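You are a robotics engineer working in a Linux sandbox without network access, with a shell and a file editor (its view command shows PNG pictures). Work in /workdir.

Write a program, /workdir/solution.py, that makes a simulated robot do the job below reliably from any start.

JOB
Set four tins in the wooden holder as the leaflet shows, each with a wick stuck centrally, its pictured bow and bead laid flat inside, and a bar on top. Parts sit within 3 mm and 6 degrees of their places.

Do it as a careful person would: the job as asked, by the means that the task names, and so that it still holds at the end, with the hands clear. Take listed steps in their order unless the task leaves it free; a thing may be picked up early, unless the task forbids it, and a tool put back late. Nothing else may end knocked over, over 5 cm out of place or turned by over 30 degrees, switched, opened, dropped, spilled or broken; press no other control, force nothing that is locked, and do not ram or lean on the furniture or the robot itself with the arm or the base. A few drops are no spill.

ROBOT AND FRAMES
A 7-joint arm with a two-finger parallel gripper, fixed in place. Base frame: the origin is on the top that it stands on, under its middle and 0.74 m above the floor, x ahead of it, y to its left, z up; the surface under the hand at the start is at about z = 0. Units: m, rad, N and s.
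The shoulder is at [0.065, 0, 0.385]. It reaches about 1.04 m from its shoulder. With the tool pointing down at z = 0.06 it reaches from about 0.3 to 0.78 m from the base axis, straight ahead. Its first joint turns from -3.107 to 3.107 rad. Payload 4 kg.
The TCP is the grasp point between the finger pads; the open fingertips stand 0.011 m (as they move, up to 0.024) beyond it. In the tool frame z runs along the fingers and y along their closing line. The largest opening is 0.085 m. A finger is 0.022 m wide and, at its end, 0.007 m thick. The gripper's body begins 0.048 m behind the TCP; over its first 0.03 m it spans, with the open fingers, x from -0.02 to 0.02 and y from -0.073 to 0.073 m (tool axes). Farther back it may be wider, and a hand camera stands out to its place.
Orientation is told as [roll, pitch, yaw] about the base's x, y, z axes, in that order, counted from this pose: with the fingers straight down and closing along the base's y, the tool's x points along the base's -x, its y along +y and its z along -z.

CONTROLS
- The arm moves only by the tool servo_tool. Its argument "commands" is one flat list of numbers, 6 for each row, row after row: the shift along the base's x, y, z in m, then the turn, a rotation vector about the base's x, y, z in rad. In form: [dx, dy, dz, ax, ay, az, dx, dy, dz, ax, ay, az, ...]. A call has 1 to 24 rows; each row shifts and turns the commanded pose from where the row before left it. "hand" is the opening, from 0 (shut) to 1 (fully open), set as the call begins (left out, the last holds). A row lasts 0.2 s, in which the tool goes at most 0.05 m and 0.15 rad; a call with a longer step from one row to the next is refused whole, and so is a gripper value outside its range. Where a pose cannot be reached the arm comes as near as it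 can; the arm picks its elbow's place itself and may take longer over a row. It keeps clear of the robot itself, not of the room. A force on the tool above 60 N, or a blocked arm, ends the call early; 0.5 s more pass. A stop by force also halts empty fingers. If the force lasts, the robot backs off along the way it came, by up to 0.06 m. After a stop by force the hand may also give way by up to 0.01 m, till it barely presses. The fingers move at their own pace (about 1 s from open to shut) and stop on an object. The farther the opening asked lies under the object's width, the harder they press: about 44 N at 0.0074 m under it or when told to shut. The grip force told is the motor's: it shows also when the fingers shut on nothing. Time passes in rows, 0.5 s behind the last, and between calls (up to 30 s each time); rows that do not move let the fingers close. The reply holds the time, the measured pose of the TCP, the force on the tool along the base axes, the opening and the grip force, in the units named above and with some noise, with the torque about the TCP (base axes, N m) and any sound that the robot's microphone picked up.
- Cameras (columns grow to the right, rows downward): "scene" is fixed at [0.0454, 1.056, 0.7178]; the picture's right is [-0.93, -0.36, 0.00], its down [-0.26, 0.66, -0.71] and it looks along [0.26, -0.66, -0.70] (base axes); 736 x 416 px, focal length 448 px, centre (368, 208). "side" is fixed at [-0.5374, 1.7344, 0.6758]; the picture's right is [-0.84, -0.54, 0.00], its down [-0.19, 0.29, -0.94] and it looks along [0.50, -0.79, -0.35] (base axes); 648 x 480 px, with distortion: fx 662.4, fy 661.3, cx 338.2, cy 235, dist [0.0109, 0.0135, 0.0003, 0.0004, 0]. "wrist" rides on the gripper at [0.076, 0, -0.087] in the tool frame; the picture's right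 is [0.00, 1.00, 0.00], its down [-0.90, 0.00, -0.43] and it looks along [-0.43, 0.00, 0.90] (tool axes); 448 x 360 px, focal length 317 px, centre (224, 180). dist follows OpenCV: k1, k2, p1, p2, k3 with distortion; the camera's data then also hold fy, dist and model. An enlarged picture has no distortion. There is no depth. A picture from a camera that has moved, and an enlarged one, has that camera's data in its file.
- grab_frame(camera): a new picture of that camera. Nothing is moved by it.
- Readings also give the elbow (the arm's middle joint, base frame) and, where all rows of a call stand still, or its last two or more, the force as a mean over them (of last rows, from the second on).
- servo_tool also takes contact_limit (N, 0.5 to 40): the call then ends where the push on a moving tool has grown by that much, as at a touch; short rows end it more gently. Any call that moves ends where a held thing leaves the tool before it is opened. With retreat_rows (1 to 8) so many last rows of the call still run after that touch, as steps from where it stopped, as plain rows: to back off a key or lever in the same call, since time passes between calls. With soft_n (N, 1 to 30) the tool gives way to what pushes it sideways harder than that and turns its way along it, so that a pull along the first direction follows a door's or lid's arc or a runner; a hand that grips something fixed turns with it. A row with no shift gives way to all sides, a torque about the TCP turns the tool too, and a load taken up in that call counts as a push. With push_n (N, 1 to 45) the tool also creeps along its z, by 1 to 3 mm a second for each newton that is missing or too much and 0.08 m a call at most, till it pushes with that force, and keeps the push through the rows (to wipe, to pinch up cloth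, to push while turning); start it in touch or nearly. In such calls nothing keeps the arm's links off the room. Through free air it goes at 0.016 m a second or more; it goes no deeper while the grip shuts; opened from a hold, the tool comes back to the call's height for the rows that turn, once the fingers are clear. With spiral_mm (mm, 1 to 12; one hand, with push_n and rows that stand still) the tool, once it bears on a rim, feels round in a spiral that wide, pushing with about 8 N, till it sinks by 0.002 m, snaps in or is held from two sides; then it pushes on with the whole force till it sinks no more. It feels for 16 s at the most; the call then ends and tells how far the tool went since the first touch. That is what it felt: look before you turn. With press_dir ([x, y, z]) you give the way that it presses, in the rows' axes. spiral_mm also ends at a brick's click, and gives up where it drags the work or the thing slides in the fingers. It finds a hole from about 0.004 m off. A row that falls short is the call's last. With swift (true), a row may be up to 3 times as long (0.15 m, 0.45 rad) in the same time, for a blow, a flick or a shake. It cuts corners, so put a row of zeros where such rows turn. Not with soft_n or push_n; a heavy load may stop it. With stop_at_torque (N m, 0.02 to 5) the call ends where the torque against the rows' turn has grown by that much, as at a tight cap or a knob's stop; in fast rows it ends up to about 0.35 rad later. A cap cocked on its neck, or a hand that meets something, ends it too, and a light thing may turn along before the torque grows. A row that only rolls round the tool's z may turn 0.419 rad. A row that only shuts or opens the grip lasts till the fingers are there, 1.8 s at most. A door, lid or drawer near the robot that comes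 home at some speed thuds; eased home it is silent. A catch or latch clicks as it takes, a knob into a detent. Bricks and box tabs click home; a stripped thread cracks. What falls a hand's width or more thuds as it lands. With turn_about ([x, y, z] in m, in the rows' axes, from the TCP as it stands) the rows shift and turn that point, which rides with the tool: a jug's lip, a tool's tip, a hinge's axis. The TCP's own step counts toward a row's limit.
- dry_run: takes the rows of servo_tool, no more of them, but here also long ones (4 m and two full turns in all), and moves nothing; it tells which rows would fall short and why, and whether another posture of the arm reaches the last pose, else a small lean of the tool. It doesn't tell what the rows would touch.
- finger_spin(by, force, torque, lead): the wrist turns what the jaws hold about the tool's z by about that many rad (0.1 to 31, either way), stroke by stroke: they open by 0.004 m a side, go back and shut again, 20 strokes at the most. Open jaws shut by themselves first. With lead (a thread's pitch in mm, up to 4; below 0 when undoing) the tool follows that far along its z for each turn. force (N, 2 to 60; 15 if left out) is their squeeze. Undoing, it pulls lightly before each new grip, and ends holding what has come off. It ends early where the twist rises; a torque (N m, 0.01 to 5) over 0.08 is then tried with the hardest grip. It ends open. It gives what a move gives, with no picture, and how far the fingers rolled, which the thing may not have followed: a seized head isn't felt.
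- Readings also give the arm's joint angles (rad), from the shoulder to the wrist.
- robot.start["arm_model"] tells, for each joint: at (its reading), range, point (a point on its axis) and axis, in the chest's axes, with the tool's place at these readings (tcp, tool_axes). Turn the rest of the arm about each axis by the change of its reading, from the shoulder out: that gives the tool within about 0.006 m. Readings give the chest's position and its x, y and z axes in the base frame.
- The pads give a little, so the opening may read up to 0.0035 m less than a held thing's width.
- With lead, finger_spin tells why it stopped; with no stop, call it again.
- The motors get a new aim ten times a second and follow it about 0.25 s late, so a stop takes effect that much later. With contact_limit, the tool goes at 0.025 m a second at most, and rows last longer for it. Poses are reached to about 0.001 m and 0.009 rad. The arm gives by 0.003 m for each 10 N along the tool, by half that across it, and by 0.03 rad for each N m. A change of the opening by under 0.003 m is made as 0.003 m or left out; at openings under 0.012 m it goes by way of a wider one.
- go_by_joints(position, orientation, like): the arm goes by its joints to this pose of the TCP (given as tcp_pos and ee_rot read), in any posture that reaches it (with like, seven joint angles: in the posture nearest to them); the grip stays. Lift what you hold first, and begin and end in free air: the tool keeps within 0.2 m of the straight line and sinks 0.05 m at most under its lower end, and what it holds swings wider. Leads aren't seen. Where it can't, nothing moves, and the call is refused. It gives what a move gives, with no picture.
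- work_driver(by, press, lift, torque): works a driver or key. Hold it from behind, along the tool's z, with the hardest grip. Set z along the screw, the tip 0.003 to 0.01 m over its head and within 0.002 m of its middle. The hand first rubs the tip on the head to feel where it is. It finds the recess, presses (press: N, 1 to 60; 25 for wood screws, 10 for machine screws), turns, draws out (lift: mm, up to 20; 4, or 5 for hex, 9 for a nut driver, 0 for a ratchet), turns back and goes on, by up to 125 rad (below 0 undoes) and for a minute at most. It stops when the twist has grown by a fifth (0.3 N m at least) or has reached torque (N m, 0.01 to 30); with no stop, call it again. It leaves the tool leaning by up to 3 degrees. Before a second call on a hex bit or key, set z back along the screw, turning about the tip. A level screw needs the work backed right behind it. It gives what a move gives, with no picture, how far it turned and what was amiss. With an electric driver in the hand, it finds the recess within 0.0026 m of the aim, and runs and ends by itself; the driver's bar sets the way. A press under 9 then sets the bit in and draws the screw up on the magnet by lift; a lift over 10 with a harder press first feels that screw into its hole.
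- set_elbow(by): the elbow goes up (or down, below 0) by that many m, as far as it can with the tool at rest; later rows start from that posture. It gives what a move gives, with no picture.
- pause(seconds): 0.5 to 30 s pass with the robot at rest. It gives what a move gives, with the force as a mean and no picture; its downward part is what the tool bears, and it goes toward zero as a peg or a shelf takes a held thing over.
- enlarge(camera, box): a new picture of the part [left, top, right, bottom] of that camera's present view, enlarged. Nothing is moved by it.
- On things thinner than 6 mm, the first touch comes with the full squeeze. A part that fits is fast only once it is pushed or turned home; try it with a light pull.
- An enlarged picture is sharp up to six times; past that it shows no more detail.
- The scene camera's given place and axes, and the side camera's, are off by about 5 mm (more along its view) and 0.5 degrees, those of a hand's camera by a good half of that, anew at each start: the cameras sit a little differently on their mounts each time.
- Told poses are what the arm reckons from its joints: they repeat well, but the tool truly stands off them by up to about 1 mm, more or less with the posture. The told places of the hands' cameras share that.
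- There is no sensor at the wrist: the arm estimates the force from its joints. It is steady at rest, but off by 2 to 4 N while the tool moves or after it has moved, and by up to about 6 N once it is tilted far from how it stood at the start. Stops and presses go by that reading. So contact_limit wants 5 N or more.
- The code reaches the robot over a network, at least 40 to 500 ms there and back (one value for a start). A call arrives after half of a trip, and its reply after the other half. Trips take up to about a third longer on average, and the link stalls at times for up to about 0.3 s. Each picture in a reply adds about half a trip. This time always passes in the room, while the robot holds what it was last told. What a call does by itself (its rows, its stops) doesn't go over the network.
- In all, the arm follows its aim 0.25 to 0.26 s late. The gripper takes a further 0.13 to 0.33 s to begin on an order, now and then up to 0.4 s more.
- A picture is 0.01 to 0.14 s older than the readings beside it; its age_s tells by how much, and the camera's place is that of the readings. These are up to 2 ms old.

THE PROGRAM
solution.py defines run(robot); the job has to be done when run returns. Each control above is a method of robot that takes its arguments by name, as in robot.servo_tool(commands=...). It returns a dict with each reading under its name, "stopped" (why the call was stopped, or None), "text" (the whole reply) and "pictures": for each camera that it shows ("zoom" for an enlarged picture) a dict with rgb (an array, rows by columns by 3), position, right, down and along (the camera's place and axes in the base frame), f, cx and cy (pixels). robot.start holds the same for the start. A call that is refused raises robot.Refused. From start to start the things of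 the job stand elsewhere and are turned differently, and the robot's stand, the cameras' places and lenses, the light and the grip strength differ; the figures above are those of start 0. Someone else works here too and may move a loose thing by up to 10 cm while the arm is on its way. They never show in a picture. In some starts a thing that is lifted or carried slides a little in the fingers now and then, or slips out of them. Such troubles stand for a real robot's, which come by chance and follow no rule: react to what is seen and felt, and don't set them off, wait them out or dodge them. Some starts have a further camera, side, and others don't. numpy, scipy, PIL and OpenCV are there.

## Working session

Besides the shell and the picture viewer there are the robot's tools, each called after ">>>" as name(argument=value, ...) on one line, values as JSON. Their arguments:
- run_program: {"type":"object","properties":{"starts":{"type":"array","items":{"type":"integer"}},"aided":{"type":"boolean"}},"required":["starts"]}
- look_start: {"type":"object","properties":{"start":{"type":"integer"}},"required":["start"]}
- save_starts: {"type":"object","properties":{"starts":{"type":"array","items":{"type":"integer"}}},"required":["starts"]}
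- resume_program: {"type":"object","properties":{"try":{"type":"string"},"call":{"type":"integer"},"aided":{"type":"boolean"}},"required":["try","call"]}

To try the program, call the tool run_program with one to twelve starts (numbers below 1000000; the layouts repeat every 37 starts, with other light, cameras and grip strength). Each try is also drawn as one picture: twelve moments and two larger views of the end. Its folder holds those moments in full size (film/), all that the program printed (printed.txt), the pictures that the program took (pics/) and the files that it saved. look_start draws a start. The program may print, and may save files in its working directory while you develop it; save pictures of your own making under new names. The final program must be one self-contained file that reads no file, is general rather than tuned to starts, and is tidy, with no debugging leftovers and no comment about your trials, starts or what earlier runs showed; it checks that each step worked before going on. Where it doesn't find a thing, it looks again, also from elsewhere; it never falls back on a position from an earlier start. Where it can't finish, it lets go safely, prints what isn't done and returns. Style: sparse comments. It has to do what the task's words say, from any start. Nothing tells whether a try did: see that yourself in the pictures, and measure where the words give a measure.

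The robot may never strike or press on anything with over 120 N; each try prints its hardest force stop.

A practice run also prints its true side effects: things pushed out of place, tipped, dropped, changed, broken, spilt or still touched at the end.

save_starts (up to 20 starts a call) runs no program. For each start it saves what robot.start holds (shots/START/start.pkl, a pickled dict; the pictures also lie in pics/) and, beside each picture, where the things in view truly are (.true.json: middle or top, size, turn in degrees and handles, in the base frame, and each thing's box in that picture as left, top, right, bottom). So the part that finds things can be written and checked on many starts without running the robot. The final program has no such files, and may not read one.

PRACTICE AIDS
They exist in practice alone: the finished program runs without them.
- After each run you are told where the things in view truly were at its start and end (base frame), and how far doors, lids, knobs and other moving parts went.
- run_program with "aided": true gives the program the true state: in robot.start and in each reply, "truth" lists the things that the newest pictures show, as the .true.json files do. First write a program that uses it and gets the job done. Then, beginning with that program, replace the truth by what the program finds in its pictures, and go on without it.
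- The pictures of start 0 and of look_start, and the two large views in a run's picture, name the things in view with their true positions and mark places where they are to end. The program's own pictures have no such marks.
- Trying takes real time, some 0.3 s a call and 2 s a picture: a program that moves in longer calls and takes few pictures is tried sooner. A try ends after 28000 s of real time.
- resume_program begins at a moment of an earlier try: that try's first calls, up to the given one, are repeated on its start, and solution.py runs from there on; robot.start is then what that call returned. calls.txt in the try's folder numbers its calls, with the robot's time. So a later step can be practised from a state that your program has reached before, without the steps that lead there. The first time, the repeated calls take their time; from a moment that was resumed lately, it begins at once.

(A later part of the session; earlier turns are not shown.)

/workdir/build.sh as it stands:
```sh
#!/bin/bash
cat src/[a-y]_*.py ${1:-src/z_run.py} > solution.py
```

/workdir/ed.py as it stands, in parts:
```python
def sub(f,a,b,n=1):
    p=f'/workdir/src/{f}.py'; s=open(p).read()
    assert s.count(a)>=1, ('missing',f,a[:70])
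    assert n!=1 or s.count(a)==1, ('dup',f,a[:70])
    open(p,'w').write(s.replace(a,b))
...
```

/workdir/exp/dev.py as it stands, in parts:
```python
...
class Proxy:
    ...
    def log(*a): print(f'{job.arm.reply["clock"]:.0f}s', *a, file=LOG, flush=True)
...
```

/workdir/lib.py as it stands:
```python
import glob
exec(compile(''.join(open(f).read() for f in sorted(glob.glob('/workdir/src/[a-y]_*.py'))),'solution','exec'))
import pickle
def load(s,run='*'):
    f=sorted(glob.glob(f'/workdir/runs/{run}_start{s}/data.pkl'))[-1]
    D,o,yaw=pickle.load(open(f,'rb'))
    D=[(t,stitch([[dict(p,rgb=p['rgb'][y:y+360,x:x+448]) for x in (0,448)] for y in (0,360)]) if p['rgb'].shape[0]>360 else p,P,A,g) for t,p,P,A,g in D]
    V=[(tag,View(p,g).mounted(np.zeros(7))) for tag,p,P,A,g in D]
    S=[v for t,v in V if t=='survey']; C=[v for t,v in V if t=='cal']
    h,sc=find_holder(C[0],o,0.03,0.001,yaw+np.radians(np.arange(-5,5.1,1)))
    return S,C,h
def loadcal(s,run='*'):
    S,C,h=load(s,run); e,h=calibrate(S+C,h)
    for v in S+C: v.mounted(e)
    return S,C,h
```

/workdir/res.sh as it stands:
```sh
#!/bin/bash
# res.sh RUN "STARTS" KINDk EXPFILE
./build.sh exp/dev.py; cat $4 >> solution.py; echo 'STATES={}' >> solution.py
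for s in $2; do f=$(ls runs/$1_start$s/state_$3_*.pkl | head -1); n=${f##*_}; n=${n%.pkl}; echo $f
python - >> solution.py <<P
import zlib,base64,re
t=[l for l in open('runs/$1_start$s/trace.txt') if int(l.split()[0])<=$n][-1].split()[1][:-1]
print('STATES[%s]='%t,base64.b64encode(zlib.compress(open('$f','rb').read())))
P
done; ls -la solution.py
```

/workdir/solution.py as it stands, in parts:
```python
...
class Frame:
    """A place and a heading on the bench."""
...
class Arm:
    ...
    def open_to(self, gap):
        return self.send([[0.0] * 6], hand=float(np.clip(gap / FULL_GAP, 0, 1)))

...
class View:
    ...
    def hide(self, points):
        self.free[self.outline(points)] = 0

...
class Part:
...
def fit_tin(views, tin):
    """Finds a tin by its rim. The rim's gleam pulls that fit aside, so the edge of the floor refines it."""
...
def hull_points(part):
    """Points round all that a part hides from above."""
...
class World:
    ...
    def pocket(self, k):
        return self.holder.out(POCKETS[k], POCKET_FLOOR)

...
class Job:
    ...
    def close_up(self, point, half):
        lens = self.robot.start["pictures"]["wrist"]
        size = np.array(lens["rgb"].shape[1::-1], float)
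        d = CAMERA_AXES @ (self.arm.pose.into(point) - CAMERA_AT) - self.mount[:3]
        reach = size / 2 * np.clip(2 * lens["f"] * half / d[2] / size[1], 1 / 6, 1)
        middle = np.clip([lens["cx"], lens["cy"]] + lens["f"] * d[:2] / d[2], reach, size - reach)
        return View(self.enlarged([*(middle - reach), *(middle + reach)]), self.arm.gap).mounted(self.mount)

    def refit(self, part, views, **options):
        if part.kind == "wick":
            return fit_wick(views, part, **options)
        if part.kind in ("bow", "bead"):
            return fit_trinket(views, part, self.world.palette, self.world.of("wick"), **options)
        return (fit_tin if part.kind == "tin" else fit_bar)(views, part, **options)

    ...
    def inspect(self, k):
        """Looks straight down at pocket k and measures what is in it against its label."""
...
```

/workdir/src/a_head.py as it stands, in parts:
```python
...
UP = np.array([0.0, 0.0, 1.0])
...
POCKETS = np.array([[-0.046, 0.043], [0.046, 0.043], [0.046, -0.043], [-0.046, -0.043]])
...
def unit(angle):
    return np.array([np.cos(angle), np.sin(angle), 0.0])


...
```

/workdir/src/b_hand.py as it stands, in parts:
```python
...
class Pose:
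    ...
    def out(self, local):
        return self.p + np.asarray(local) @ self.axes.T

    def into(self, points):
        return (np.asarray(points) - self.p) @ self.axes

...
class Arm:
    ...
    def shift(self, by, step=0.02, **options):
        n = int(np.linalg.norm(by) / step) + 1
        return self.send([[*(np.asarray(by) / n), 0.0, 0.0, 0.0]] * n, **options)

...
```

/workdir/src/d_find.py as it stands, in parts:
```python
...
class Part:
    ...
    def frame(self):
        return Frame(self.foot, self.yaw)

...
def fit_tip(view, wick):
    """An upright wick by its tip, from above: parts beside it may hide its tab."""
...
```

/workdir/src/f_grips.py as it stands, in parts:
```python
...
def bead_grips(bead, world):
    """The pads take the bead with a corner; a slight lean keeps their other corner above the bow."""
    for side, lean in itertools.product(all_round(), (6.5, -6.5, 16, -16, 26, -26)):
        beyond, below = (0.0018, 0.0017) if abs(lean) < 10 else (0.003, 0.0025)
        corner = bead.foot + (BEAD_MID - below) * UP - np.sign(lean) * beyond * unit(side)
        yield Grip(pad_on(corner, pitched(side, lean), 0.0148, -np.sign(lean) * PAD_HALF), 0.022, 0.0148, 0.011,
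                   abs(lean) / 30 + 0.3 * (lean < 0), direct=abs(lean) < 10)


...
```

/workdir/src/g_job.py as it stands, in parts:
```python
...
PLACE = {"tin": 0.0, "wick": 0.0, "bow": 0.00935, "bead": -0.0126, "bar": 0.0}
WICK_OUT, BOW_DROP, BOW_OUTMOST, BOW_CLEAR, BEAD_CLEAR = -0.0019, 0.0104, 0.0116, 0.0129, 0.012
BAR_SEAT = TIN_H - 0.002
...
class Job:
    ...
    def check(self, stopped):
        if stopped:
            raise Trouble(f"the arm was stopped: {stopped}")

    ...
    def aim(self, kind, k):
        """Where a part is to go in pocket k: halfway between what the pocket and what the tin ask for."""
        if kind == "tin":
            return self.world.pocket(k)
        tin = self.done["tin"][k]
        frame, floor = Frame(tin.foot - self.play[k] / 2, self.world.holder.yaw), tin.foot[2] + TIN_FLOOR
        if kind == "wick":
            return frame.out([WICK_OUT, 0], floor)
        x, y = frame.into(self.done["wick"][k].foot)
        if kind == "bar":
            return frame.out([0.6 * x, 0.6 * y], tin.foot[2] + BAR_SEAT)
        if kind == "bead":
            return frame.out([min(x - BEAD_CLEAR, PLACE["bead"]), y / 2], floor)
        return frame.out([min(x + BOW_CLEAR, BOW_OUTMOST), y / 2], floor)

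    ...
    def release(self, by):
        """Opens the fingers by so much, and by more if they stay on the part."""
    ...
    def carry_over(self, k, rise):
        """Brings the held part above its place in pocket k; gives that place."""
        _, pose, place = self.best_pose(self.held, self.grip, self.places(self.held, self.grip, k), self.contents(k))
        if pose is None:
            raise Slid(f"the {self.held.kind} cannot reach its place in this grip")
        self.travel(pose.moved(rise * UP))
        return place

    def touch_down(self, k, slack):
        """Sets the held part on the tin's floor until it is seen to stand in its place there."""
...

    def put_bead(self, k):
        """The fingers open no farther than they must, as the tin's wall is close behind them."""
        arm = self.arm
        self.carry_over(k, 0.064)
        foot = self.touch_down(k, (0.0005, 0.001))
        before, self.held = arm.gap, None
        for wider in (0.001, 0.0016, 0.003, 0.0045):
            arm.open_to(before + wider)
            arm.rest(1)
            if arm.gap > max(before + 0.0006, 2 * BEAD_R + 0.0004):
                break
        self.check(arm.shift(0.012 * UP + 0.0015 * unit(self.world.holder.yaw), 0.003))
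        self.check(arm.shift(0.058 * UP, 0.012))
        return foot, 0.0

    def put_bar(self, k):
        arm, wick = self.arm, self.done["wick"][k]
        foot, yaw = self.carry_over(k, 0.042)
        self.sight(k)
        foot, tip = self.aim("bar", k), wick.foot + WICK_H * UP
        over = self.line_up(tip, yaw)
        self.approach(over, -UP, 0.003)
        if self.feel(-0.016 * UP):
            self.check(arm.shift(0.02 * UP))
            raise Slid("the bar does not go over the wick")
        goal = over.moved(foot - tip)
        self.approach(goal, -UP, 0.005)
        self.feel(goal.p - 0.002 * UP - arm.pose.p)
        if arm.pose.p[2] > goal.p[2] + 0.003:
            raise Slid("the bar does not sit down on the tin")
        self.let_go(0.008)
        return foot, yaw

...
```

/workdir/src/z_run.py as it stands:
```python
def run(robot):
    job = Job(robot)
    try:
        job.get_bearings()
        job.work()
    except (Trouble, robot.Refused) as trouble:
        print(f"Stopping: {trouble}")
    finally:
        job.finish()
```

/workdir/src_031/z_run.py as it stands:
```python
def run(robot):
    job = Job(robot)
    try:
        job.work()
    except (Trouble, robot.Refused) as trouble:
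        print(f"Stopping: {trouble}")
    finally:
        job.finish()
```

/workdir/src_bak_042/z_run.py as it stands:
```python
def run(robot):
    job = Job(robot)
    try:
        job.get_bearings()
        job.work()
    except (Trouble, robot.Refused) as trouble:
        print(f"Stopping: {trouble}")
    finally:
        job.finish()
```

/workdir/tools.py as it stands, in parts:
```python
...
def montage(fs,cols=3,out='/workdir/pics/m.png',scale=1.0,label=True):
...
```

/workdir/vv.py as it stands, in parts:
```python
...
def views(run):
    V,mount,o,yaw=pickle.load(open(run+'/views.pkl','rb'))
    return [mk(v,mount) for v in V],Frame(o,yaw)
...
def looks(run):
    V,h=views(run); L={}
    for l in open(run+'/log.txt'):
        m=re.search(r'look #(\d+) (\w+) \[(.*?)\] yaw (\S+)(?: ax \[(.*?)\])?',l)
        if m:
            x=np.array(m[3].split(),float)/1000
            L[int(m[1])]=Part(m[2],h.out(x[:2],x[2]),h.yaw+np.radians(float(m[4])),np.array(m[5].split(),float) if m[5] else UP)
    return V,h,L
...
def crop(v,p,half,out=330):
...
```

```bash
cd /workdir; cat ed.py; python - <<'E'
from ed import *
sub('f_grips',"(6.5, -6.5, 16, -16, 26, -26)","(3.5, -3.5, 16, -16, 26, -26)") if False else None
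E
python - <<'E'
import re
p='src/f_grips.py'; s=open(p).read()
s=s.replace("(6.5, -6.5, 16, -16, 26, -26)","(3.5, -3.5, 16, -16, 26, -26)").replace("(0.0018, 0.0017) if abs(lean) < 10","(0.0015, 0.0014) if abs(lean) < 10")
open(p,'w').write(s)
p='src/g_job.py'; s=open(p).read()
s=s.replace("-0.0019, 0.0104, 0.0116, 0.0129, 0.012","-0.0018, 0.0104, 0.0117, 0.0132, 0.0119")
s=s.replace("""            return frame.out([min(x - BEAD_CLEAR, PLACE["bead"]), y / 2], floor)""","""            return frame.out([min(x - BEAD_CLEAR, -0.012), frame.into(tin.foot)[1]], floor)""")
a=s.index("    def put_bead"); b=s.index("    def put_bar")
s=s[:a]+'''    def put_bead(self, k):
        """The tin's wall is close behind the fingers. They open by the least that they do without a wider swing."""
        arm = self.arm
        self.carry_over(k, 0.064)
        foot = self.touch_down(k, (0.0004, 0.0005))
        self.release(0.004)
        self.check(arm.shift(0.012 * UP + 0.001 * unit(self.world.holder.yaw), 0.003))
        self.check(arm.shift(0.058 * UP, 0.012))
        return foot, 0.0

'''+s[b:]
open(p,'w').write(s)
E
cat exp/cont.py; ./res.sh 043 "2 3 8" bead0 exp/cont.py
```

```text
def sub(f,a,b,n=1):
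    p=f'/workdir/src/{f}.py'; s=open(p).read()
    assert s.count(a)>=1, ('missing',f,a[:70])
    assert n!=1 or s.count(a)==1, ('dup',f,a[:70])
    open(p,'w').write(s.replace(a,b))
def fn(f,name,new):
    """replace def/class block by name"""
    import re
    p=f'/workdir/src/{f}.py'; L=open(p).read().split('\n')
    idx=[i for i,l in enumerate(L) if re.match(r'\s*(def|class) '+name+r'\b',l)]
    assert len(idx)==1,(name,idx)
    i=idx[0]; ind=len(L[i])-len(L[i].lstrip()); j=i+1
    while j<len(L) and (not L[j].strip() or len(L[j])-len(L[j].lstrip())>ind): j+=1
    while not L[j-1].strip(): j-=1
    if not new.strip():
        while j<len(L) and not L[j].strip(): j+=1
        L[i:j]=[]
    else: L[i:j]=new.strip('\n').split('\n')
    open(p,'w').write('\n'.join(L))
def experiment(job,log):
    job.work()
runs/043_start2/state_bead0_578.pkl
runs/043_start3/state_bead0_582.pkl
runs/043_start8/state_bead0_565.pkl
-rw-r--r-- 1 agent agent 1607291 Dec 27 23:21 solution.py
```

>>> resume_program(try="043_start3", call=582, aided=true)

```text
start 3: the program ran to its end; ended at 1290 s after 323 calls; force stops 0; side effects: none; picture: runs/053_start3/film.png
truly, at the start (base frame, m): unwicked tin middle [0.12, 0.551, 0.013], turned -132.0 degrees; tabbed wick middle [0.37, 0.138, 0.027], turned 128.0 degrees; puffy black bow middle [0.292, 0.302, 0.008], turned -86.0 degrees; large yellow bead middle [0.245, 0.261, 0.011], turned -96.0 degrees; wick bar middle [0.38, 0.756, 0.006], turned -162.0 degrees; unwicked tin middle [0.225, 0.766, 0.013], turned 167.0 degrees; tabbed wick middle [0.174, 0.402, 0.027], turned 73.0 degrees; puffy red bow middle [0.209, 0.31, 0.008], turned -111.0 degrees; large green bead middle [0.329, 0.252, 0.011],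 turned -96.0 degrees; wick bar middle [0.405, 0.669, 0.006], turned -27.0 degrees; unwicked tin middle [0.305, 0.59, 0.013], turned 101.0 degrees; tabbed wick middle [0.148, 0.476, 0.027], turned -62.0 degrees; puffy blue bow middle [0.334, 0.298, 0.008], turned -96.0 degrees; large pink bead middle [0.204, 0.265, 0.011], turned -96.0 degrees; wick bar middle [0.448, 0.555, 0.006], turned -121.0 degrees; unwicked tin middle [0.108, 0.66, 0.013], turned 0.0 degrees
truly, at the end (base frame, m): unwicked tin middle [0.332, 0.493, 0.019], turned -162.0 degrees; tabbed wick middle [0.331, 0.493, 0.035], turned -170.0 degrees; puffy black bow middle [0.345, 0.493, 0.013], turned -90.0 degrees; large yellow bead middle [0.319, 0.493, 0.016], turned -155.0 degrees; wick bar middle [0.238, 0.408, 0.035], turned -90.0 degrees; unwicked tin middle [0.24, 0.408, 0.019], turned 153.0 degrees; tabbed wick middle [0.331, 0.408, 0.035], turned 86.0 degrees; puffy red bow middle [0.345, 0.409, 0.013], turned -91.0 degrees; large green bead middle [0.319, 0.407, 0.016], turned -154.0 degrees; wick bar middle [0.331, 0.407, 0.035], turned 90.0 degrees; unwicked tin middle [0.332, 0.407, 0.019], turned 100.0 degrees; tabbed wick middle [0.238, 0.408, 0.035], turned -47.0 degrees; puffy blue bow middle [0.251, 0.495, 0.013], turned -90.0 degrees; large pink bead middle [0.225, 0.493, 0.016], turned -153.0 degrees; wick bar middle [0.238, 0.493, 0.035], turned -90.0 degrees; unwicked tin middle [0.239, 0.494, 0.019], turned -16.0 degrees
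Not done: bow 2, bow 3, bow 4, bead 4
real 179
```

```bash
cd /workdir; grep -E 'INSP|!!|look.*bead' runs/053_start3/log.txt | tr -s ' ' | cut -c1-260
```

```text
879s look #0 bead [ -82.11 -184.49 4. ] yaw 177.7 sc 0.95 d [0.19 0.88] 0.0 TRUE [ -81.95 -185.19 11. ] yaw -6 tilt 0
895s look #2 bead [-60.48 43.1 72.5 ] yaw 120.1 sc 0.95 d [-0.28 -0.16] 0.0 TRUE [-60.91 42.81 80. ] yaw -63 tilt 0
904s look #4 bead [-60.88 43.68 8. ] yaw 120.1 sc 0.70 d [-0.77 -0.18] 0.0 TRUE [-60.91 43.81 15. ] yaw -63 tilt 0
913s look #6 bead [-60.2 43.45 8. ] yaw 120.1 sc 0.69 d [-0.43 -0.01] 0.0 TRUE [-60.91 42.81 15. ] yaw -62 tilt 0
924s INSPECT #8 0 | tin [-0.13 0.39] 0.0 m0.14 s1.00 t0 | wick [-2.64 1.04] 0.0 m0.95 s1.00 | bow [11.14 1.94] -0.1 m0.98 s0.92 t0 | bead [-14.29 0.31] 0.0 m0.57 s0.95 t0
931s look #9 bead [ -40.44 -188.82 4. ] yaw -176.0 sc 0.92 d [0.14 0.71] 0.0 TRUE [ -40.95 -189.19 11. ] yaw -6 tilt 0
944s look #11 bead [32.27 43.59 71.12] yaw 124.2 sc 0.90 d [-0.81 0.24] 0.0 TRUE [32.09 43.79 79. ] yaw -65 tilt 1
953s look #13 bead [32.65 43.9 8. ] yaw 123.9 sc 0.75 d [-1.13 0.2 ] 0.0 TRUE [33.09 43.79 16. ] yaw -66 tilt 1
958s look #15 bead [34. 43.4 8. ] yaw 123.9 sc 0.76 d [-1.08 0. ] 0.0 TRUE [34.09 42.79 16. ] yaw -66 tilt 1
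966s look #17 bead [33.91 43.28 8. ] yaw 123.9 sc 0.72 d [-0.47 -0.02] 0.0 TRUE [33.09 42.79 15. ] yaw -66 tilt 1
977s INSPECT #19 1 | tin [0.64 0.15] 0.0 m0.22 s1.00 t0 | wick [-1.29 -0.18] 0.0 m0.65 s1.00 t0 | bow [12.93 -0.12] 0.0 m1.27 s0.94 t0 | bead [-12.29 0.05] 0.0 m0.11 s0.90 t0
985s look #20 bead [ 43.16 -197.18 4. ] yaw -164.3 sc 0.94 d [0.05 0.43] 0.0 TRUE [ 43.05 -198.21 11. ] yaw -6 tilt 0
1000s look #22 bead [ 32.41 -43.04 72.02] yaw 135.7 sc 0.93 d [-0.16 -0.09] 0.0 TRUE [ 32.07 -43.21 79. ] yaw -65 tilt 1
1008s look #24 bead [ 32.03 -42.41 8. ] yaw 135.7 sc 0.72 d [-0.6 0.25] 0.0 TRUE [ 32.07 -43.21 15. ] yaw -65 tilt 0
1014s look #26 bead [ 32.73 -43.39 8. ] yaw 135.8 sc 0.77 d [-0.79 -0.39] 0.0 TRUE [ 33.07 -43.21 16. ] yaw -65 tilt 0
1026s INSPECT #28 2 | tin [ 0.28 -0.05] 0.0 m0.09 s1.00 t0 | wick [-1.46 0.35] 0.0 m0.60 s1.00 t0 | bow [12.34 2.29] -0.7 m1.33 s0.89 t0 | bead [-13.11 -0.18] 0.0 m0.27 s0.92 t0
1032s look #29 bead [ 1.41 -193.02 4. ] yaw -46.1 sc 0.93 d [0.02 0.59] 0.0 
1046s look #31 bead [-61.22 -42.3 71.71] yaw -91.3 sc 0.92 d [-1.01 0.07] 0.0 
1054s look #33 bead [-60.63 -41.99 8. ] yaw -91.3 sc 0.77 d [-1.62 -0.62] 0.0 
1063s look #35 bead [-59.93 -42.46 8. ] yaw -91.3 sc 0.76 d [-1.22 -0.49] 0.0 
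1074s INSPECT #37 3 | tin [0.42 0.42] 0.0 m0.20 s1.00 t0 | wick [-1.92 0.56] 0.0 m0.78 s1.00 t0 | bow [12.54 0.3 ] 3.0 m1.15 s0.90 | bead [-14.11 0.55] 0.0 m0.65 s0.92
1115s INSPECT #43 0 | tin [-0.27 0.47] 0.0 m0.18 s1.00 t0 | wick [-2.78 1.12] 0.0 m1.00 s1.00 | bow [11.05 1.9 ] -0.5 m0.95 s0.93 t0 | bead [-14.29 0.44] 0.0 m0.58 s0.96 t0 | bar [-1.42 0.41] -0.1 m0.49 s0.98 t0
1150s INSPECT #49 1 | tin [0.54 0.38] 0.0 m0.22 s1.00 t0 | wick [-1.39 0.05] 0.0 m0.65 s1.00 t0 | bow [12.93 0.12] 0.0 m1.27 s0.91 t0 | bead [-12.18 0.3 ] 0.0 m0.17 s0.93 t0 | bar [-0.8 0.37] -0.1 m0.45 s0.98
1221s INSPECT #56 2 | tin [0.42 0.03] 0.0 m0.14 s1.00 t0 | wick [-1.33 0.43] 0.0 m0.60 s1.00 t0 | bow [12.45 2.35] -0.6 m1.37 s0.93 t0 | bead [-12.78 -0.09] 0.0 m0.20 s0.94 t0 | bar [-0.66 0.38] 0.3 m0.38 s0.98 t0
1287s INSPECT #63 3 | tin [0.26 0.43] 0.0 m0.17 s1.00 t0 | wick [-2.09 0.58] 0.0 m0.78 s1.00 t0 | bow [12.34 0.38] 3.3 m1.10 s0.91 | bead [-13.37 -4.68] 0.0 minf s0.94 | bar [-1.42 0.7 ] 0.2 m0.57 s1.00 t0
!! Not done: bow 2, bow 3, bow 4, bead 4
!! real 179
```

```bash
cd /workdir; ./lg 053 3 200 | awk '$1+0>1075' | grep -v INSPECT | cut -c1-170; ./lg 053 3 | grep -E 'feel|glide|took' | head -30
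```

```text
1082s look #38 bar [162.16 104.67 0. ] yaw 59.3 sc 1.00 d [-0.91 0.34] 0.1 TRUE [162.1 104.77 6. ] yaw -31 tilt 0
1086s feel [ -0.23 0.29 -13.58] False z 28.1 F [0.3 0.9 0.5]
1092s took gap 0.014 15.8 q [ 0.8 1.3 -0.4 0.8 0.5 1.1 -0.1]
1097s look #39 tin [-46.41 44.05 6. ] yaw -0.0 sc 1.00 d [-0.28 0.66] 0.0 TRUE [-46.91 43.81 19. ] yaw 74 tilt 0
1097s look #40 bar [-48.24 44.26 71.6 ] yaw 89.7 sc 0.78 d [-0.28 0.81] -0.4 TRUE [-47.91 42.81 77. ] yaw -0 tilt 0
1103s feel [ -0. -0. -16.] False z 77.3 F [0.9 0.2 0.9]
1106s feel [-0.35 0.1 -7.1 ] False z 58.2 F [1.2 0.6 1.4]
1115s PLAN 1 bar [151.06 -21.53 0. ] yaw 15.5 sc 0.51 cost 0.33 DTrue RFalse lean [ 3. -10. 0.] twist -0.63 w 0.026
1122s look #44 bar [150.49 -21.5 0. ] yaw 15.2 sc 0.95 d [-0.57 0.03] -0.4 
1126s feel [ 2.19 0.44 -13.85] False z 27.2 F [ 0. 0.9 -1.1]
1131s took gap 0.014 15.8 q [ 1.2 1. 0.4 1.6 -0.5 0.5 -0.3]
1135s look #45 tin [46.18 43.56 6. ] yaw -0.0 sc 1.00 d [-0.46 0.41] 0.0 TRUE [46.09 42.79 19. ] yaw -72 tilt 0
1135s look #46 bar [45.01 43.34 71.9 ] yaw 89.9 sc 0.62 d [0.02 0.32] 0.3 
1139s feel [ -0. -0. -16.] False z 75.7 F [ 0.3 0.2 -1.1]
1141s feel [ 0.09 -0.41 -7.1 ] False z 56.1 F [-0.3 -1. 1.5]
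1150s PLAN 2 bar [119.8 217.73 0. ] yaw 152.8 sc 0.49 cost 0.83 DFalse RFalse lean [ 9. -5. 0.] twist 0.0 w 0.085
1156s look #50 bar [119.21 218.65 0. ] yaw 152.7 sc 0.95 d [-0.59 0.91] -0.0 TRUE [119.11 218.78 6. ] yaw 63 tilt 0
1160s feel [ 1.03 2.54 -13.74] False z 18.4 F [-0.5 -0.3 -0.8]
1168s took gap 0.076 17.3 q [ 1.2 1.3 0.3 0.7 -0.3 1. 0.1]
1175s feel [ 0.01 0.28 -10.2 ] False z 17.5 F [-0.1 1.8 0.1]
1180s parked
1180s PLAN 2 bar [-180. 100. 0.] yaw 180.0 sc 0.95 cost 0.0 DTrue RFalse lean [ 0. -0. 0.] twist -1.49 w 0.026
1188s look #51 bar [-179.18 99.69 0. ] yaw 180.0 sc 0.95 d [ 0.82 -0.31] -0.0 TRUE [-179.9 99.83 6. ] yaw 90 tilt 0
1195s feel [ 0.93 -0.73 -13.88] False z 28.5 F [ 0.7 1.2 -0.6]
1201s took gap 0.014 15.9 q [ 1.6 1. 0.2 1.5 -0.3 0.7 -1.3]
1206s look #52 tin [ 46.22 -42.54 6. ] yaw -0.0 sc 1.00 d [-0.06 0.51] 0.0 TRUE [ 46.07 -43.21 19. ] yaw -170 tilt 0
1206s look #53 bar [ 44.48 -42.42 72. ] yaw -89.8 sc 0.78 d [-0.23 0.25] 0.0 TRUE [ 45.07 -43.21 78. ] yaw 180 tilt 0
1210s feel [ -0. -0. -16.] False z 77.3 F [-0.1 0.8 1. ]
1212s feel [ 0.04 0.42 -6.6 ] False z 57.6 F [-0.9 0.2 1.6]
1221s PLAN 3 bar [ 94.25 305.33 0. ] yaw 17.5 sc 0.49 cost 1.5 DFalse RFalse lean [29. 9. -0.] twist 0.85 w 0.085
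1227s look #57 bar [ 93.98 306.02 0. ] yaw 17.4 sc 1.00 d [-0.27 0.69] -0.1 TRUE [ 94.13 305.79 6. ] yaw -72 tilt 0
1231s feel [ -2.28 6.61 -12.26] False z 19.1 F [ 1. -0.1 -0.8]
1237s took gap 0.076 17.9 q [ 0.8 1.5 -0.8 0.6 0.4 0.8 0.8]
1244s feel [ -0.13 -0.08 -10.1 ] False z 20.0 F [-1.5 -0.4 -0.5]
1248s parked
1248s PLAN 3 bar [-180. 100. 0.] yaw -0.0 sc 1.00 cost 0.0 DTrue RFalse lean [ 0. -0. 0.] twist -1.49 w 0.026
1255s look #58 bar [-179.73 100.53 0. ] yaw 0.4 sc 1.00 d [0.27 0.53] 0.4 TRUE [-179.9 100.83 6. ] yaw -90 tilt 0
1258s feel [ -0.02 -0.59 -14.08] False z 28.9 F [0.1 1.5 0.3]
1264s took gap 0.014 15.2 q [ 1.7 1. 0.3 1.5 -0.4 0.7 -1.1]
1269s look #59 tin [-45.81 -42.32 6. ] yaw -0.0 sc 1.00 d [-0.23 0.27] 0.0 TRUE [-45.93 -42.19 19. ] yaw -117 tilt 0
1269s look #60 bar [-47.23 -41.76 71.9 ] yaw 89.7 sc 0.78 d [0.55 0.49] 0.1 TRUE [-46.93 -42.19 78. ] yaw -0 tilt 1
1273s feel [ -0. -0. -16.] False z 77.4 F [-0.4 2. -0.8]
1278s feel [-0.66 0.35 -6.7 ] False z 57.9 F [-0.1 1.3 0.4]
884s feel [ 0.93 0.71 -14.27] False z 34.1 F [0.2 0.7 1. ]
891s took gap 0.0136 17.9 q [ 1.1 0.7 0. 2.4 0.6 -0. -0.6]
901s glide left -0.26
904s feel [-0. -0. -9.] True z 39.2 F [0.3 0.3 0.1]
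910s glide left -0.15
913s feel [-0. -0. -9.] True z 39.2 F [ 0.9 2.2 -2. ]
936s feel [ 1. 0.59 -14.17] False z 34.8 F [0.3 1.6 0. ]
940s took gap 0.014 16.0 q [ 0.9 0.7 -0. 2.3 0.7 0. -0.6]
950s glide left -0.05
953s feel [-0. -0. -9.] True z 39.2 F [ 0.3 0.3 -1.4]
956s glide left 0.12
958s feel [-0. -0. -9.] True z 39.4 F [-0.8 0.1 0.4]
964s glide left -0.81
966s feel [-0. -0. -9.] True z 38.4 F [ 0. 1. -2.5]
990s feel [ 0.2 0.15 -14.07] False z 34.3 F [-0.2 0.7 -0.6]
996s took gap 0.014 16.9 q [ 0.6 0.8 -0.3 2.2 0.8 0.2 -0.5]
1006s glide left -0.08
1008s feel [-0. -0. -9.] True z 38.8 F [ 1.4 0.9 -0.6]
1012s glide left 0.07
1014s feel [-0. -0. -9.] True z 39.3 F [-0.2 1.5 0.4]
1036s feel [ 1. 0.33 -13.67] False z 35.4 F [-0.3 1. -0.4]
1042s took gap 0.0136 16.4 q [ 0.8 0.7 -0.1 2.2 0.8 0.1 -0.8]
1052s glide left -0.31
1054s feel [-0. -0. -9.] True z 39.3 F [ 1.1 -0.2 -0.1]
1060s glide left -0.55
1063s feel [-0. -0. -9.] True z 38.8 F [-0.5 1. -0.5]
1086s feel [ -0.23 0.29 -13.58] False z 28.1 F [0.3 0.9 0.5]
1092s took gap 0.014 15.8 q [ 0.8 1.3 -0.4 0.8 0.5 1.1 -0.1]
1103s feel [ -0. -0. -16.] False z 77.3 F [0.9 0.2 0.9]
1106s feel [-0.35 0.1 -7.1 ] False z 58.2 F [1.2 0.6 1.4]
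```

```bash
cd /workdir; ls runs/053_start3 | head -30; wc -l runs/053_start3/calls.txt; sed -n '1p;583,584p' runs/053_start3/calls.txt | cut -c1-150; ./tr 053 3 290 323
```

```text
calls.txt
film
film.png
log.txt
pics
printed.txt
solution.py
state_bar0_172.pkl
state_bar1_201.pkl
state_bar2_226.pkl
state_bar3_276.pkl
state_bead0_1.pkl
state_bead1_45.pkl
state_bead2_91.pkl
state_bead3_130.pkl
trace.txt
views.pkl
905 runs/053_start3/calls.txt
1 1.2 s servo_tool
583 872.2 s servo_tool
584 872.5 s dry_run
290 1244s 4 [-0.1 -0.1 -10.1 0 0 0] -> [106 549.7 20.3] [-4 527 -1574] q [1.45 1.03 0 2 0.16 -0.41 -0.04] F [-2 -0 -0] 0.076 
291 1245s 1 [0 0 0 0 0 0] -> [106.1 549.6 20.4] [-4 527 -1566] q [1.44 1.03 -0 2 0.16 -0.41 -0.04] F [-1 1 -1] 0.0852 
292 1246s 1 [0 0 0 0 0 0] -> [106 549.6 20.4] [-4 527 -1566] q [1.44 1.03 -0 2 0.16 -0.41 -0.04] F [-0 1 -1] 0.0852 
293 1248s 6 [0.4 -32.7 56.2 0 0 0] -> [106.1 517.7 77] [-4 527 -1566] q [1.42 0.87 -0.02 2.13 0.17 -0.39 -0.03] F [-2 -1 -2] 0.0852 
295 1250s 1 [0 0 0 0 0 0] -> [106.3 517.3 76.3] [3 527 -1564] q [1.44 0.87 -0.01 2.13 0.16 -0.39 -0.03] F [-0 0 -1] 0.026 
296 1255s 19 [-0.4 32.9 17.5 -526.8 405.6 -1505] -> [105.6 550 94.8] [2 2 3140] q [1.7 0.96 0.37 1.47 -0.43 0.8 -1.17] F [1 1 -1] 0.026 
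298 1257s 5 [0.6 0.7 -52 2 2 8.2] -> [106.2 551.3 42.9] [-5 0 -3135] q [1.67 1.04 0.33 1.47 -0.45 0.7 -1.14] F [-1 0 -1] 0.0264 
299 1258s 5 [-0 -0.6 -14.1 0 0 0] -> [105.9 550.3 29.2] [-5 0 -3135] q [1.66 1.07 0.32 1.47 -0.46 0.67 -1.13] F [0 2 0] 0.0264 
300 1261s 1 [0 0 0 0 0 0] -> [105.9 550.2 29.1] [-5 0 -3135] q [1.66 1.07 0.32 1.47 -0.46 0.67 -1.13] F [0 1 0] 0.014 
301 1262s 2 [0 0 0 0 0 0] -> [105.9 550.2 29.1] [-5 0 -3135] q [1.66 1.07 0.32 1.47 -0.46 0.67 -1.13] F [0 1 0] 0.014 
302 1263s 3 [0 0 12 0 0 0] -> [106.1 550.5 41] [-5 0 -3135] q [1.67 1.05 0.33 1.47 -0.45 0.69 -1.14] F [2 1 -2] 0.014 
303 1264s 2 [0 0 30 0 0 0] -> [106.7 549.9 71.1] [-5 0 -3135] q [1.68 0.99 0.35 1.48 -0.44 0.74 -1.15] F [0 0 -3] 0.014 
304 1269s 20 [132.7 -142.6 30 -1.1 1.1 1564.3] -> [238.5 407.6 101] [0 2 -1578] q [1.09 0.78 -0.09 1.87 0.13 0.5 0.29] F [0 2 0] 0.014 
307 1271s 2 [-0.9 -0.4 -6.9 -0 0 6.1] -> [237.5 407.4 93.6] [0 2 -1569] q [1.1 0.79 -0.09 1.87 0.14 0.48 0.29] F [1 1 -2] 0.014 
308 1273s 6 [0 0 -16 0 0 0] -> [237.7 406.9 77.7] [0 2 -1569] q [1.1 0.83 -0.08 1.87 0.14 0.45 0.29] F [-0 2 -1] 0.014 
309 1274s 2 [0.7 0.1 -13.6 -0 -0 -2.9] -> [238.9 407.6 63.8] [0 2 -1569] q [1.1 0.86 -0.08 1.87 0.14 0.42 0.29] F [-1 2 1] 0.014 
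310 1275s 1 [-0.2 -0.3 0.2 0 0 0] -> [238.8 407.6 63.8] [0 2 -1569] q [1.1 0.86 -0.08 1.87 0.14 0.42 0.29] F [-1 2 1] 0.014 
311 1276s 1 [-0.2 -0.3 0.2 0 0 0] -> [237.6 407.2 64.8] [0 2 -1569] q [1.1 0.86 -0.08 1.87 0.14 0.42 0.28] F [0 2 -1] 0.014 
312 1276s 1 [0.4 -0.1 -0.3 0 0 0] -> [239.1 406.7 63.8] [0 2 -1569] q [1.1 0.86 -0.08 1.87 0.15 0.42 0.29] F [-1 1 0] 0.014 
313 1278s 3 [-0.7 0.3 -6.7 0 0 0] -> [238.4 407.5 58.2] [0 2 -1569] q [1.1 0.87 -0.08 1.87 0.15 0.4 0.28] F [-0 1 0] 0.014 
314 1279s 1 [0 0 0 0 0 0] -> [238.4 407.5 58] [0 2 -1569] q [1.1 0.87 -0.08 1.87 0.15 0.4 0.28] F [0 1 -2] 0.0216 
315 1280s 1 [0 0 0 0 0 0] -> [238.4 407.6 58.2] [0 2 -1569] q [1.1 0.87 -0.08 1.87 0.15 0.4 0.28] F [0 1 -2] 0.0216 
316 1282s 6 [0 -0.1 65 0 0 0] -> [238 407 122.7] [0 2 -1569] q [1.08 0.73 -0.11 1.86 0.14 0.56 0.3] F [0 -0 -2] 0.0216 
317 1284s 1 [0 0 0 0 0 0] -> [238 407.3 122.6] [0 2 -1569] q [1.09 0.73 -0.09 1.86 0.11 0.55 0.31] F [1 0 -1] 0.0848 
318 1287s 11 [-16.9 -27.6 -21.3 440.7 -122.2 -508.6] -> [221.1 379.6 100.6] [-5 442 -2098] q [1.25 0.74 0.04 2.41 -0.1 -0.45 -0.08] F [-0 1 -1] 0.0848 
322 1289s 3 [0 0 40 0 0 0] -> [220.7 378.6 140.4] [-5 442 -2098] q [1.27 0.6 0.07 2.41 -0.11 -0.3 -0.06] F [-0 -0 -1] 0.0848 
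323 1290s 2 [0 0 59.9 0 0 0] -> [221.4 379.7 201.3] [-5 443 -2098] q [1.34 0.4 0.15 2.36 -0.14 -0.05 -0.02] F [-1 0 -2] 0.0848 
```

```bash
cd /workdir; cat > /tmp/p.py <<'E'
import sys; sys.path.insert(0,'/workdir')
from vv import *
V,h=views('runs/053_start3')
ims=[]
for n in (37,59,60,63):
    v=V[n]; im,mark=crop(v,h.out(POCKETS[3],0.014),0.034,380); ims.append(im)
montage(ims,4)
E
python /tmp/p.py
```

```text
(no output)
```

View /workdir/pics/m.png

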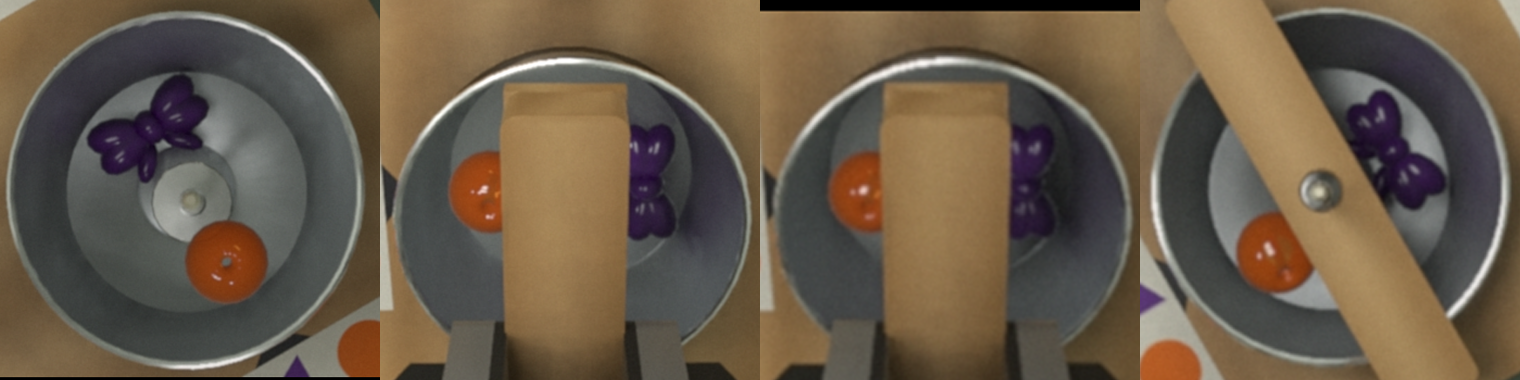

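```bash
cd /workdir; cat > /tmp/p.py <<'E'
import sys; sys.path.insert(0,'/workdir')
from vv import *
V,h,L=looks('runs/053_start3')
ims=[]
for n in (38,50,57,44):
    v=V[n]; im,mark=crop(v,L[n].middle,0.044,480); ims.append(im)
montage(ims,4,scale=0.8)
E
python /tmp/p.py; grep -n "def fit_bar" -A32 src/d_find.py
```

```text
363:def fit_bar(views, bar, reaches=(0.0035, 0.002, 0.001)):
364-    """Fits the edges of a bar's top and its hole."""
365-    def model(x, view):
366-        frame, top = Frame(x, x[2]), bar.foot[2] + BAR_H - 0.0008
367-        sides = frame.out(list(itertools.product(np.linspace(-0.034, 0.034, 16), (-BAR_HALF[1], BAR_HALF[1]))), top)
368-        ends = frame.out(list(itertools.product((-BAR_HALF[0], BAR_HALF[0]), (-0.004, 0, 0.004))), top)
369-        return [(sides, np.tile(unit(x[2]), (len(sides), 1)), EDGE), (*loop(frame.out([0, 0], top) + ring(0.0032, 0, 20)), EDGE),
370-                (ends, np.tile(unit(x[2] + np.pi / 2), (len(ends), 1)), EDGE)]
371-
372-    x, shares = fit_outline(views, model, [*bar.foot[:2], bar.yaw], np.array([0.01, 0.01, 0.2]), reaches)
373-    return replace(bar, foot=at_height(x, bar.foot[2]), yaw=x[2], score=min(shares[:2]))
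374-
375-
376-# Ellipsoids: middle (x, y, z), half-lengths, and turn about z. A bow's x runs from its tails to its knot.
377-BOW_LOBES = np.array([[0.0012, 0, 0.004, 0.0029, 0.0024, 0.004, 0]] + [
378-    [x, side * y, z, a, b, c, side * twist] for side in (1, -1) for x, y, z, a, b, c, twist in (
379-        (0.0, 0.0064, 0.0037, 0.003, 0.0049, 0.0036, 0.23),
380-        (0.003, 0.0061, 0.0037, 0.0031, 0.0052, 0.0036, -0.42),
381-        (-0.0036, 0.0037, 0.0024, 0.0016, 0.0038, 0.0018, 0.85))])
382-BEAD_LOBES = np.array([[0, 0, BEAD_MID, BEAD_R - 0.0002, BEAD_R - 0.0002, BEAD_R - 0.0003, 0]])
383-
384-
385-def cover(lobes, place, eye, rays):
386-    """How far each ray lies inside the shape, from 0 to 1."""
387-    frame, depth = Frame(place, place[3]), -np.ones(len(rays))
388-    for lobe in lobes:
389-        squash = turn(-UP * (frame.yaw + lobe[6])) / lobe[3:6, None]
390-        start, ways = squash @ (eye - frame.out(lobe[:2], place[2] + lobe[2])), rays @ squash.T
391-        miss = np.sqrt(np.maximum(start @ start - (ways @ start) ** 2 / (ways ** 2).sum(1), 0))
392-        depth = np.maximum(depth, (1 - miss) * lobe[3:6].mean())
393-    return 0.5 + 0.5 * np.tanh(depth / 0.0004)
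394-
395-
```

View /workdir/pics/m.png

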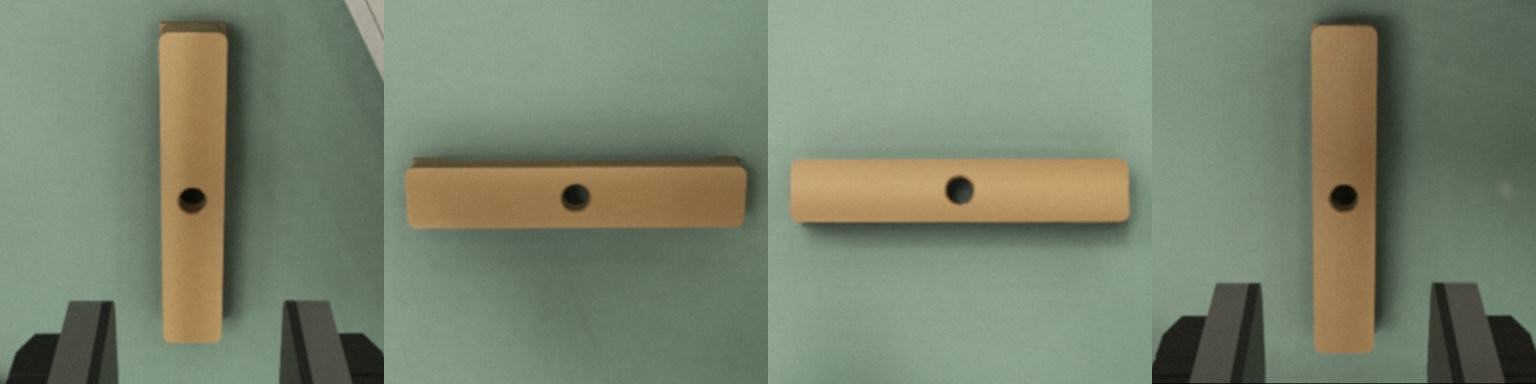

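```bash
cd /workdir; cat > exp/x4.py <<'E'
def experiment(job,log):
    arm=job.arm; k=3; f=Frame(job.world.pocket(k),job.holder.yaw)
    def look(tag):
        b=job.done['bead'][k]; t=job.done['tin'][k]; v=job.close_up(t.middle,0.034)
        bar=Part('bar',arm.pose.out([0,0,0.028]),job.holder.yaw+np.pi/2); v.hide(hull_points(bar))
        log('  W',tag,'hand',f.into(arm.pose.p)*1000,round(arm.pose.p[2]*1000,1),'bead',f.into(job.refit(b,[v]).foot)*1000,'tin',f.into(fit_tin([v],t).foot)*1000)
    look('start')
    arm.shift(np.array([-0.7,0.3,-6.7])/1000,0.003,contact_limit=5); look('seated')
    arm.open_to(0.022); look('open'); arm.shift(0.065*UP,0.012); look('up'); job.inspect(k)
E
./build.sh exp/dev.py; cat exp/x4.py >> solution.py; python - >> solution.py <<'P'
import zlib,base64
print('STATES={0:',base64.b64encode(zlib.compress(open('runs/053_start3/state_bar3_276.pkl','rb').read())),'}')
P
```

```text
(no output)
```

>>> resume_program(try="053_start3", call=894)

```text
start 3: the program ran to its end; ended at 1291 s after 14 calls; force stops 0; side effects: none; picture: runs/054_start3/film.png
truly, at the start (base frame, m): unwicked tin middle [0.12, 0.551, 0.013], turned -132.0 degrees; tabbed wick middle [0.37, 0.138, 0.027], turned 128.0 degrees; puffy black bow middle [0.292, 0.302, 0.008], turned -86.0 degrees; large yellow bead middle [0.245, 0.261, 0.011], turned -96.0 degrees; wick bar middle [0.38, 0.756, 0.006], turned -162.0 degrees; unwicked tin middle [0.225, 0.766, 0.013], turned 167.0 degrees; tabbed wick middle [0.174, 0.402, 0.027], turned 73.0 degrees; puffy red bow middle [0.209, 0.31, 0.008], turned -111.0 degrees; large green bead middle [0.329, 0.252, 0.011], turned -96.0 degrees; wick bar middle [0.405, 0.669, 0.006],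 turned -27.0 degrees; unwicked tin middle [0.305, 0.59, 0.013], turned 101.0 degrees; tabbed wick middle [0.148, 0.476, 0.027], turned -62.0 degrees; puffy blue bow middle [0.334, 0.298, 0.008], turned -96.0 degrees; large pink bead middle [0.204, 0.265, 0.011], turned -96.0 degrees; wick bar middle [0.448, 0.555, 0.006], turned -121.0 degrees; unwicked tin middle [0.108, 0.66, 0.013], turned 0.0 degrees
truly, at the end (base frame, m): unwicked tin middle [0.332, 0.493, 0.019], turned -162.0 degrees; tabbed wick middle [0.331, 0.493, 0.035], turned -170.0 degrees; puffy black bow middle [0.345, 0.493, 0.013], turned -90.0 degrees; large yellow bead middle [0.319, 0.493, 0.016], turned -155.0 degrees; wick bar middle [0.238, 0.408, 0.035], turned -90.0 degrees; unwicked tin middle [0.24, 0.407, 0.019], turned 153.0 degrees; tabbed wick middle [0.331, 0.408, 0.035], turned 86.0 degrees; puffy red bow middle [0.345, 0.409, 0.013], turned -91.0 degrees; large green bead middle [0.319, 0.407, 0.016], turned -154.0 degrees; wick bar middle [0.331, 0.407, 0.035], turned 90.0 degrees; unwicked tin middle [0.332, 0.407, 0.019], turned 100.0 degrees; tabbed wick middle [0.238, 0.408, 0.035], turned -47.0 degrees; puffy blue bow middle [0.251, 0.495, 0.013], turned -90.0 degrees; large pink bead middle [0.225, 0.493, 0.016], turned -153.0 degrees; wick bar middle [0.238, 0.493, 0.035], turned -90.0 degrees; unwicked tin middle [0.239, 0.494, 0.019], turned -16.0 degrees
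Stopping: the bead is not in its place
Not done: bow 2, bow 3, bow 4, bar 4
real 9
```

```bash
cd /workdir; grep -E ' W |INSP' runs/054_start3/log.txt | tr -s ' ' | cut -c1-200
```

```text
1277s W start hand [-0.93 -0.49] 63.4 bead [-14.44 0.51] tin [0.03 1.11]
1279s W seated hand [-2.13 0.21] 57.9 bead [-14.29 0.76] tin [0.14 1.14]
1280s W open hand [-2.23 0.01] 57.8 bead [-13.35 -4.43] tin [0.03 1.1 ]
1283s W up hand [-2.43 0.01] 122.7 bead [-14.19 1.31] tin [-0.01 0.75]
```

```bash
cd /workdir; grep -n "def fit_tip" -A22 src/d_find.py; cat > exp/x4.py <<'E'
def experiment(job,log):
    arm=job.arm; k=3; f=Frame(job.world.pocket(k),job.holder.yaw)
    def look(tag):
        b=job.done['bead'][k]; t=job.done['tin'][k]; v=job.close_up(t.middle,0.034)
        bar=Part('bar',arm.pose.out([0,0,0.028]),job.holder.yaw+np.pi/2); v.hide(hull_points(bar))
        w=job.done['wick'][k]; v2=job.close_up(w.foot+0.045*UP,0.02); s=fit_tip(v2,w)
        log('  W',tag,'hand',f.into(arm.pose.p)*1000,round(arm.pose.p[2]*1000,1),'F',arm.force,'bead',f.into(job.refit(b,[v]).foot)*1000,'tin',f.into(fit_tin([v],t).foot)*1000,'tip',f.into(s.foot)*1000,round(s.score,2))
    look('start')
    arm.shift(np.array([-0.4,0.2,-3.5])/1000,0.003); look('down')
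    for i in range(6): arm.shift(-0.001*UP); look('down')
    for i in range(3): arm.shift(0.001*UP); look('up')
    arm.open_to(0.022); look('open'); arm.shift(0.065*UP,0.012)
E
./build.sh exp/dev.py; cat exp/x4.py >> solution.py; python - >> solution.py <<'P'
import zlib,base64
print('STATES={0:',base64.b64encode(zlib.compress(open('runs/053_start3/state_bar3_276.pkl','rb').read())),'}')
P
```

```text
301:def fit_tip(view, wick):
302-    """An upright wick by its tip, from above: parts beside it may hide its tab."""
303-    tip, along = loop(ring(STEM_R, WICK_H - 0.0004, 16))
304-    fits = [fit_outline([view], lambda x, view: [(at_height(x, wick.foot[2]) + tip, along, HUE)], wick.foot[:2] + by[:2],
305-                        np.array([0.002, 0.002]), (0.0012, 0.0008, 0.0005)) for by in [np.zeros(3), *ring(0.0015, 0, 6)]]
306-    x, shares = max(fits, key=lambda fit: fit[1][0] - 30 * apart(fit[0], wick.foot))
307-    return replace(wick, foot=at_height(x, wick.foot[2]), score=ramp(shares[0], 0.4, 1))
308-
309-
310-def fit_lying_wick(views, wick):
311-    """Fits the stem, then looks along its line for the tab and the tip."""
312-    x, shares = fit_outline(views, lambda x, view: [stem_line(x[:3], tipped(wick.axis, x[3:]), np.linspace(-0.016, 0.016, 14))],
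313-                            [*wick.middle, 0, 0], np.array([0.005, 0.005, 0.003, 0.1, 0.1]), (0.004, 0.002, 0.001))
314-    middle, axis = x[:3], tipped(wick.axis, x[3:])
315-    if shares[0] < 0.6 or not 0 < middle[2] < 0.025:
316-        return replace(wick, score=0.0)
317-    spots = np.arange(-55, 56) * 0.001
318-    across = np.cross(axis, UP)
319-
320-    def borne_out(points, tangents, mark):
321-        points = (middle + points + spots[:, None, None] * axis).reshape(-1, 3)
322-        weights = np.array([trace(view, points, np.tile(tangents, (len(spots), 1)), mark, 0.0008)[2] for view in views])
323-        weights = weights.reshape(len(views), len(spots), -1)
```

>>> resume_program(try="053_start3", call=894)

```text
start 3: the program ran to its end; ended at 1300 s after 39 calls; force stops 0; side effects: none; picture: runs/055_start3/film.png
truly, at the start (base frame, m): unwicked tin middle [0.12, 0.551, 0.013], turned -132.0 degrees; tabbed wick middle [0.37, 0.138, 0.027], turned 128.0 degrees; puffy black bow middle [0.292, 0.302, 0.008], turned -86.0 degrees; large yellow bead middle [0.245, 0.261, 0.011], turned -96.0 degrees; wick bar middle [0.38, 0.756, 0.006], turned -162.0 degrees; unwicked tin middle [0.225, 0.766, 0.013], turned 167.0 degrees; tabbed wick middle [0.174, 0.402, 0.027], turned 73.0 degrees; puffy red bow middle [0.209, 0.31, 0.008], turned -111.0 degrees; large green bead middle [0.329, 0.252, 0.011], turned -96.0 degrees; wick bar middle [0.405, 0.669, 0.006], turned -27.0 degrees; unwicked tin middle [0.305, 0.59, 0.013], turned 101.0 degrees; tabbed wick middle [0.148, 0.476, 0.027], turned -62.0 degrees; puffy blue bow middle [0.334, 0.298, 0.008], turned -96.0 degrees; large pink bead middle [0.204, 0.265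, 0.011], turned -96.0 degrees; wick bar middle [0.448, 0.555, 0.006], turned -121.0 degrees; unwicked tin middle [0.108, 0.66, 0.013], turned 0.0 degrees
truly, at the end (base frame, m): unwicked tin middle [0.332, 0.493, 0.019], turned -162.0 degrees; tabbed wick middle [0.331, 0.493, 0.035], turned -170.0 degrees; puffy black bow middle [0.345, 0.493, 0.013], turned -90.0 degrees; large yellow bead middle [0.319, 0.493, 0.016], turned -155.0 degrees; wick bar middle [0.239, 0.408, 0.035], turned -90.0 degrees; unwicked tin middle [0.24, 0.407, 0.019], turned 153.0 degrees; tabbed wick middle [0.331, 0.408, 0.035], turned 86.0 degrees; puffy red bow middle [0.345, 0.409, 0.013], turned -91.0 degrees; large green bead middle [0.319, 0.407, 0.016], turned -154.0 degrees; wick bar middle [0.331, 0.407, 0.035], turned 90.0 degrees; unwicked tin middle [0.332, 0.407, 0.019], turned 100.0 degrees; tabbed wick middle [0.238, 0.407, 0.035], turned -47.0 degrees; puffy blue bow middle [0.251, 0.495, 0.013], turned -90.0 degrees; large pink bead middle [0.225, 0.493, 0.016], turned -153.0 degrees; wick bar middle [0.238, 0.493, 0.035], turned -90.0 degrees; unwicked tin middle [0.239, 0.494, 0.019], turned -16.0 degrees
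Not done: bow 2, bow 3, bow 4, bar 4
real 18
```

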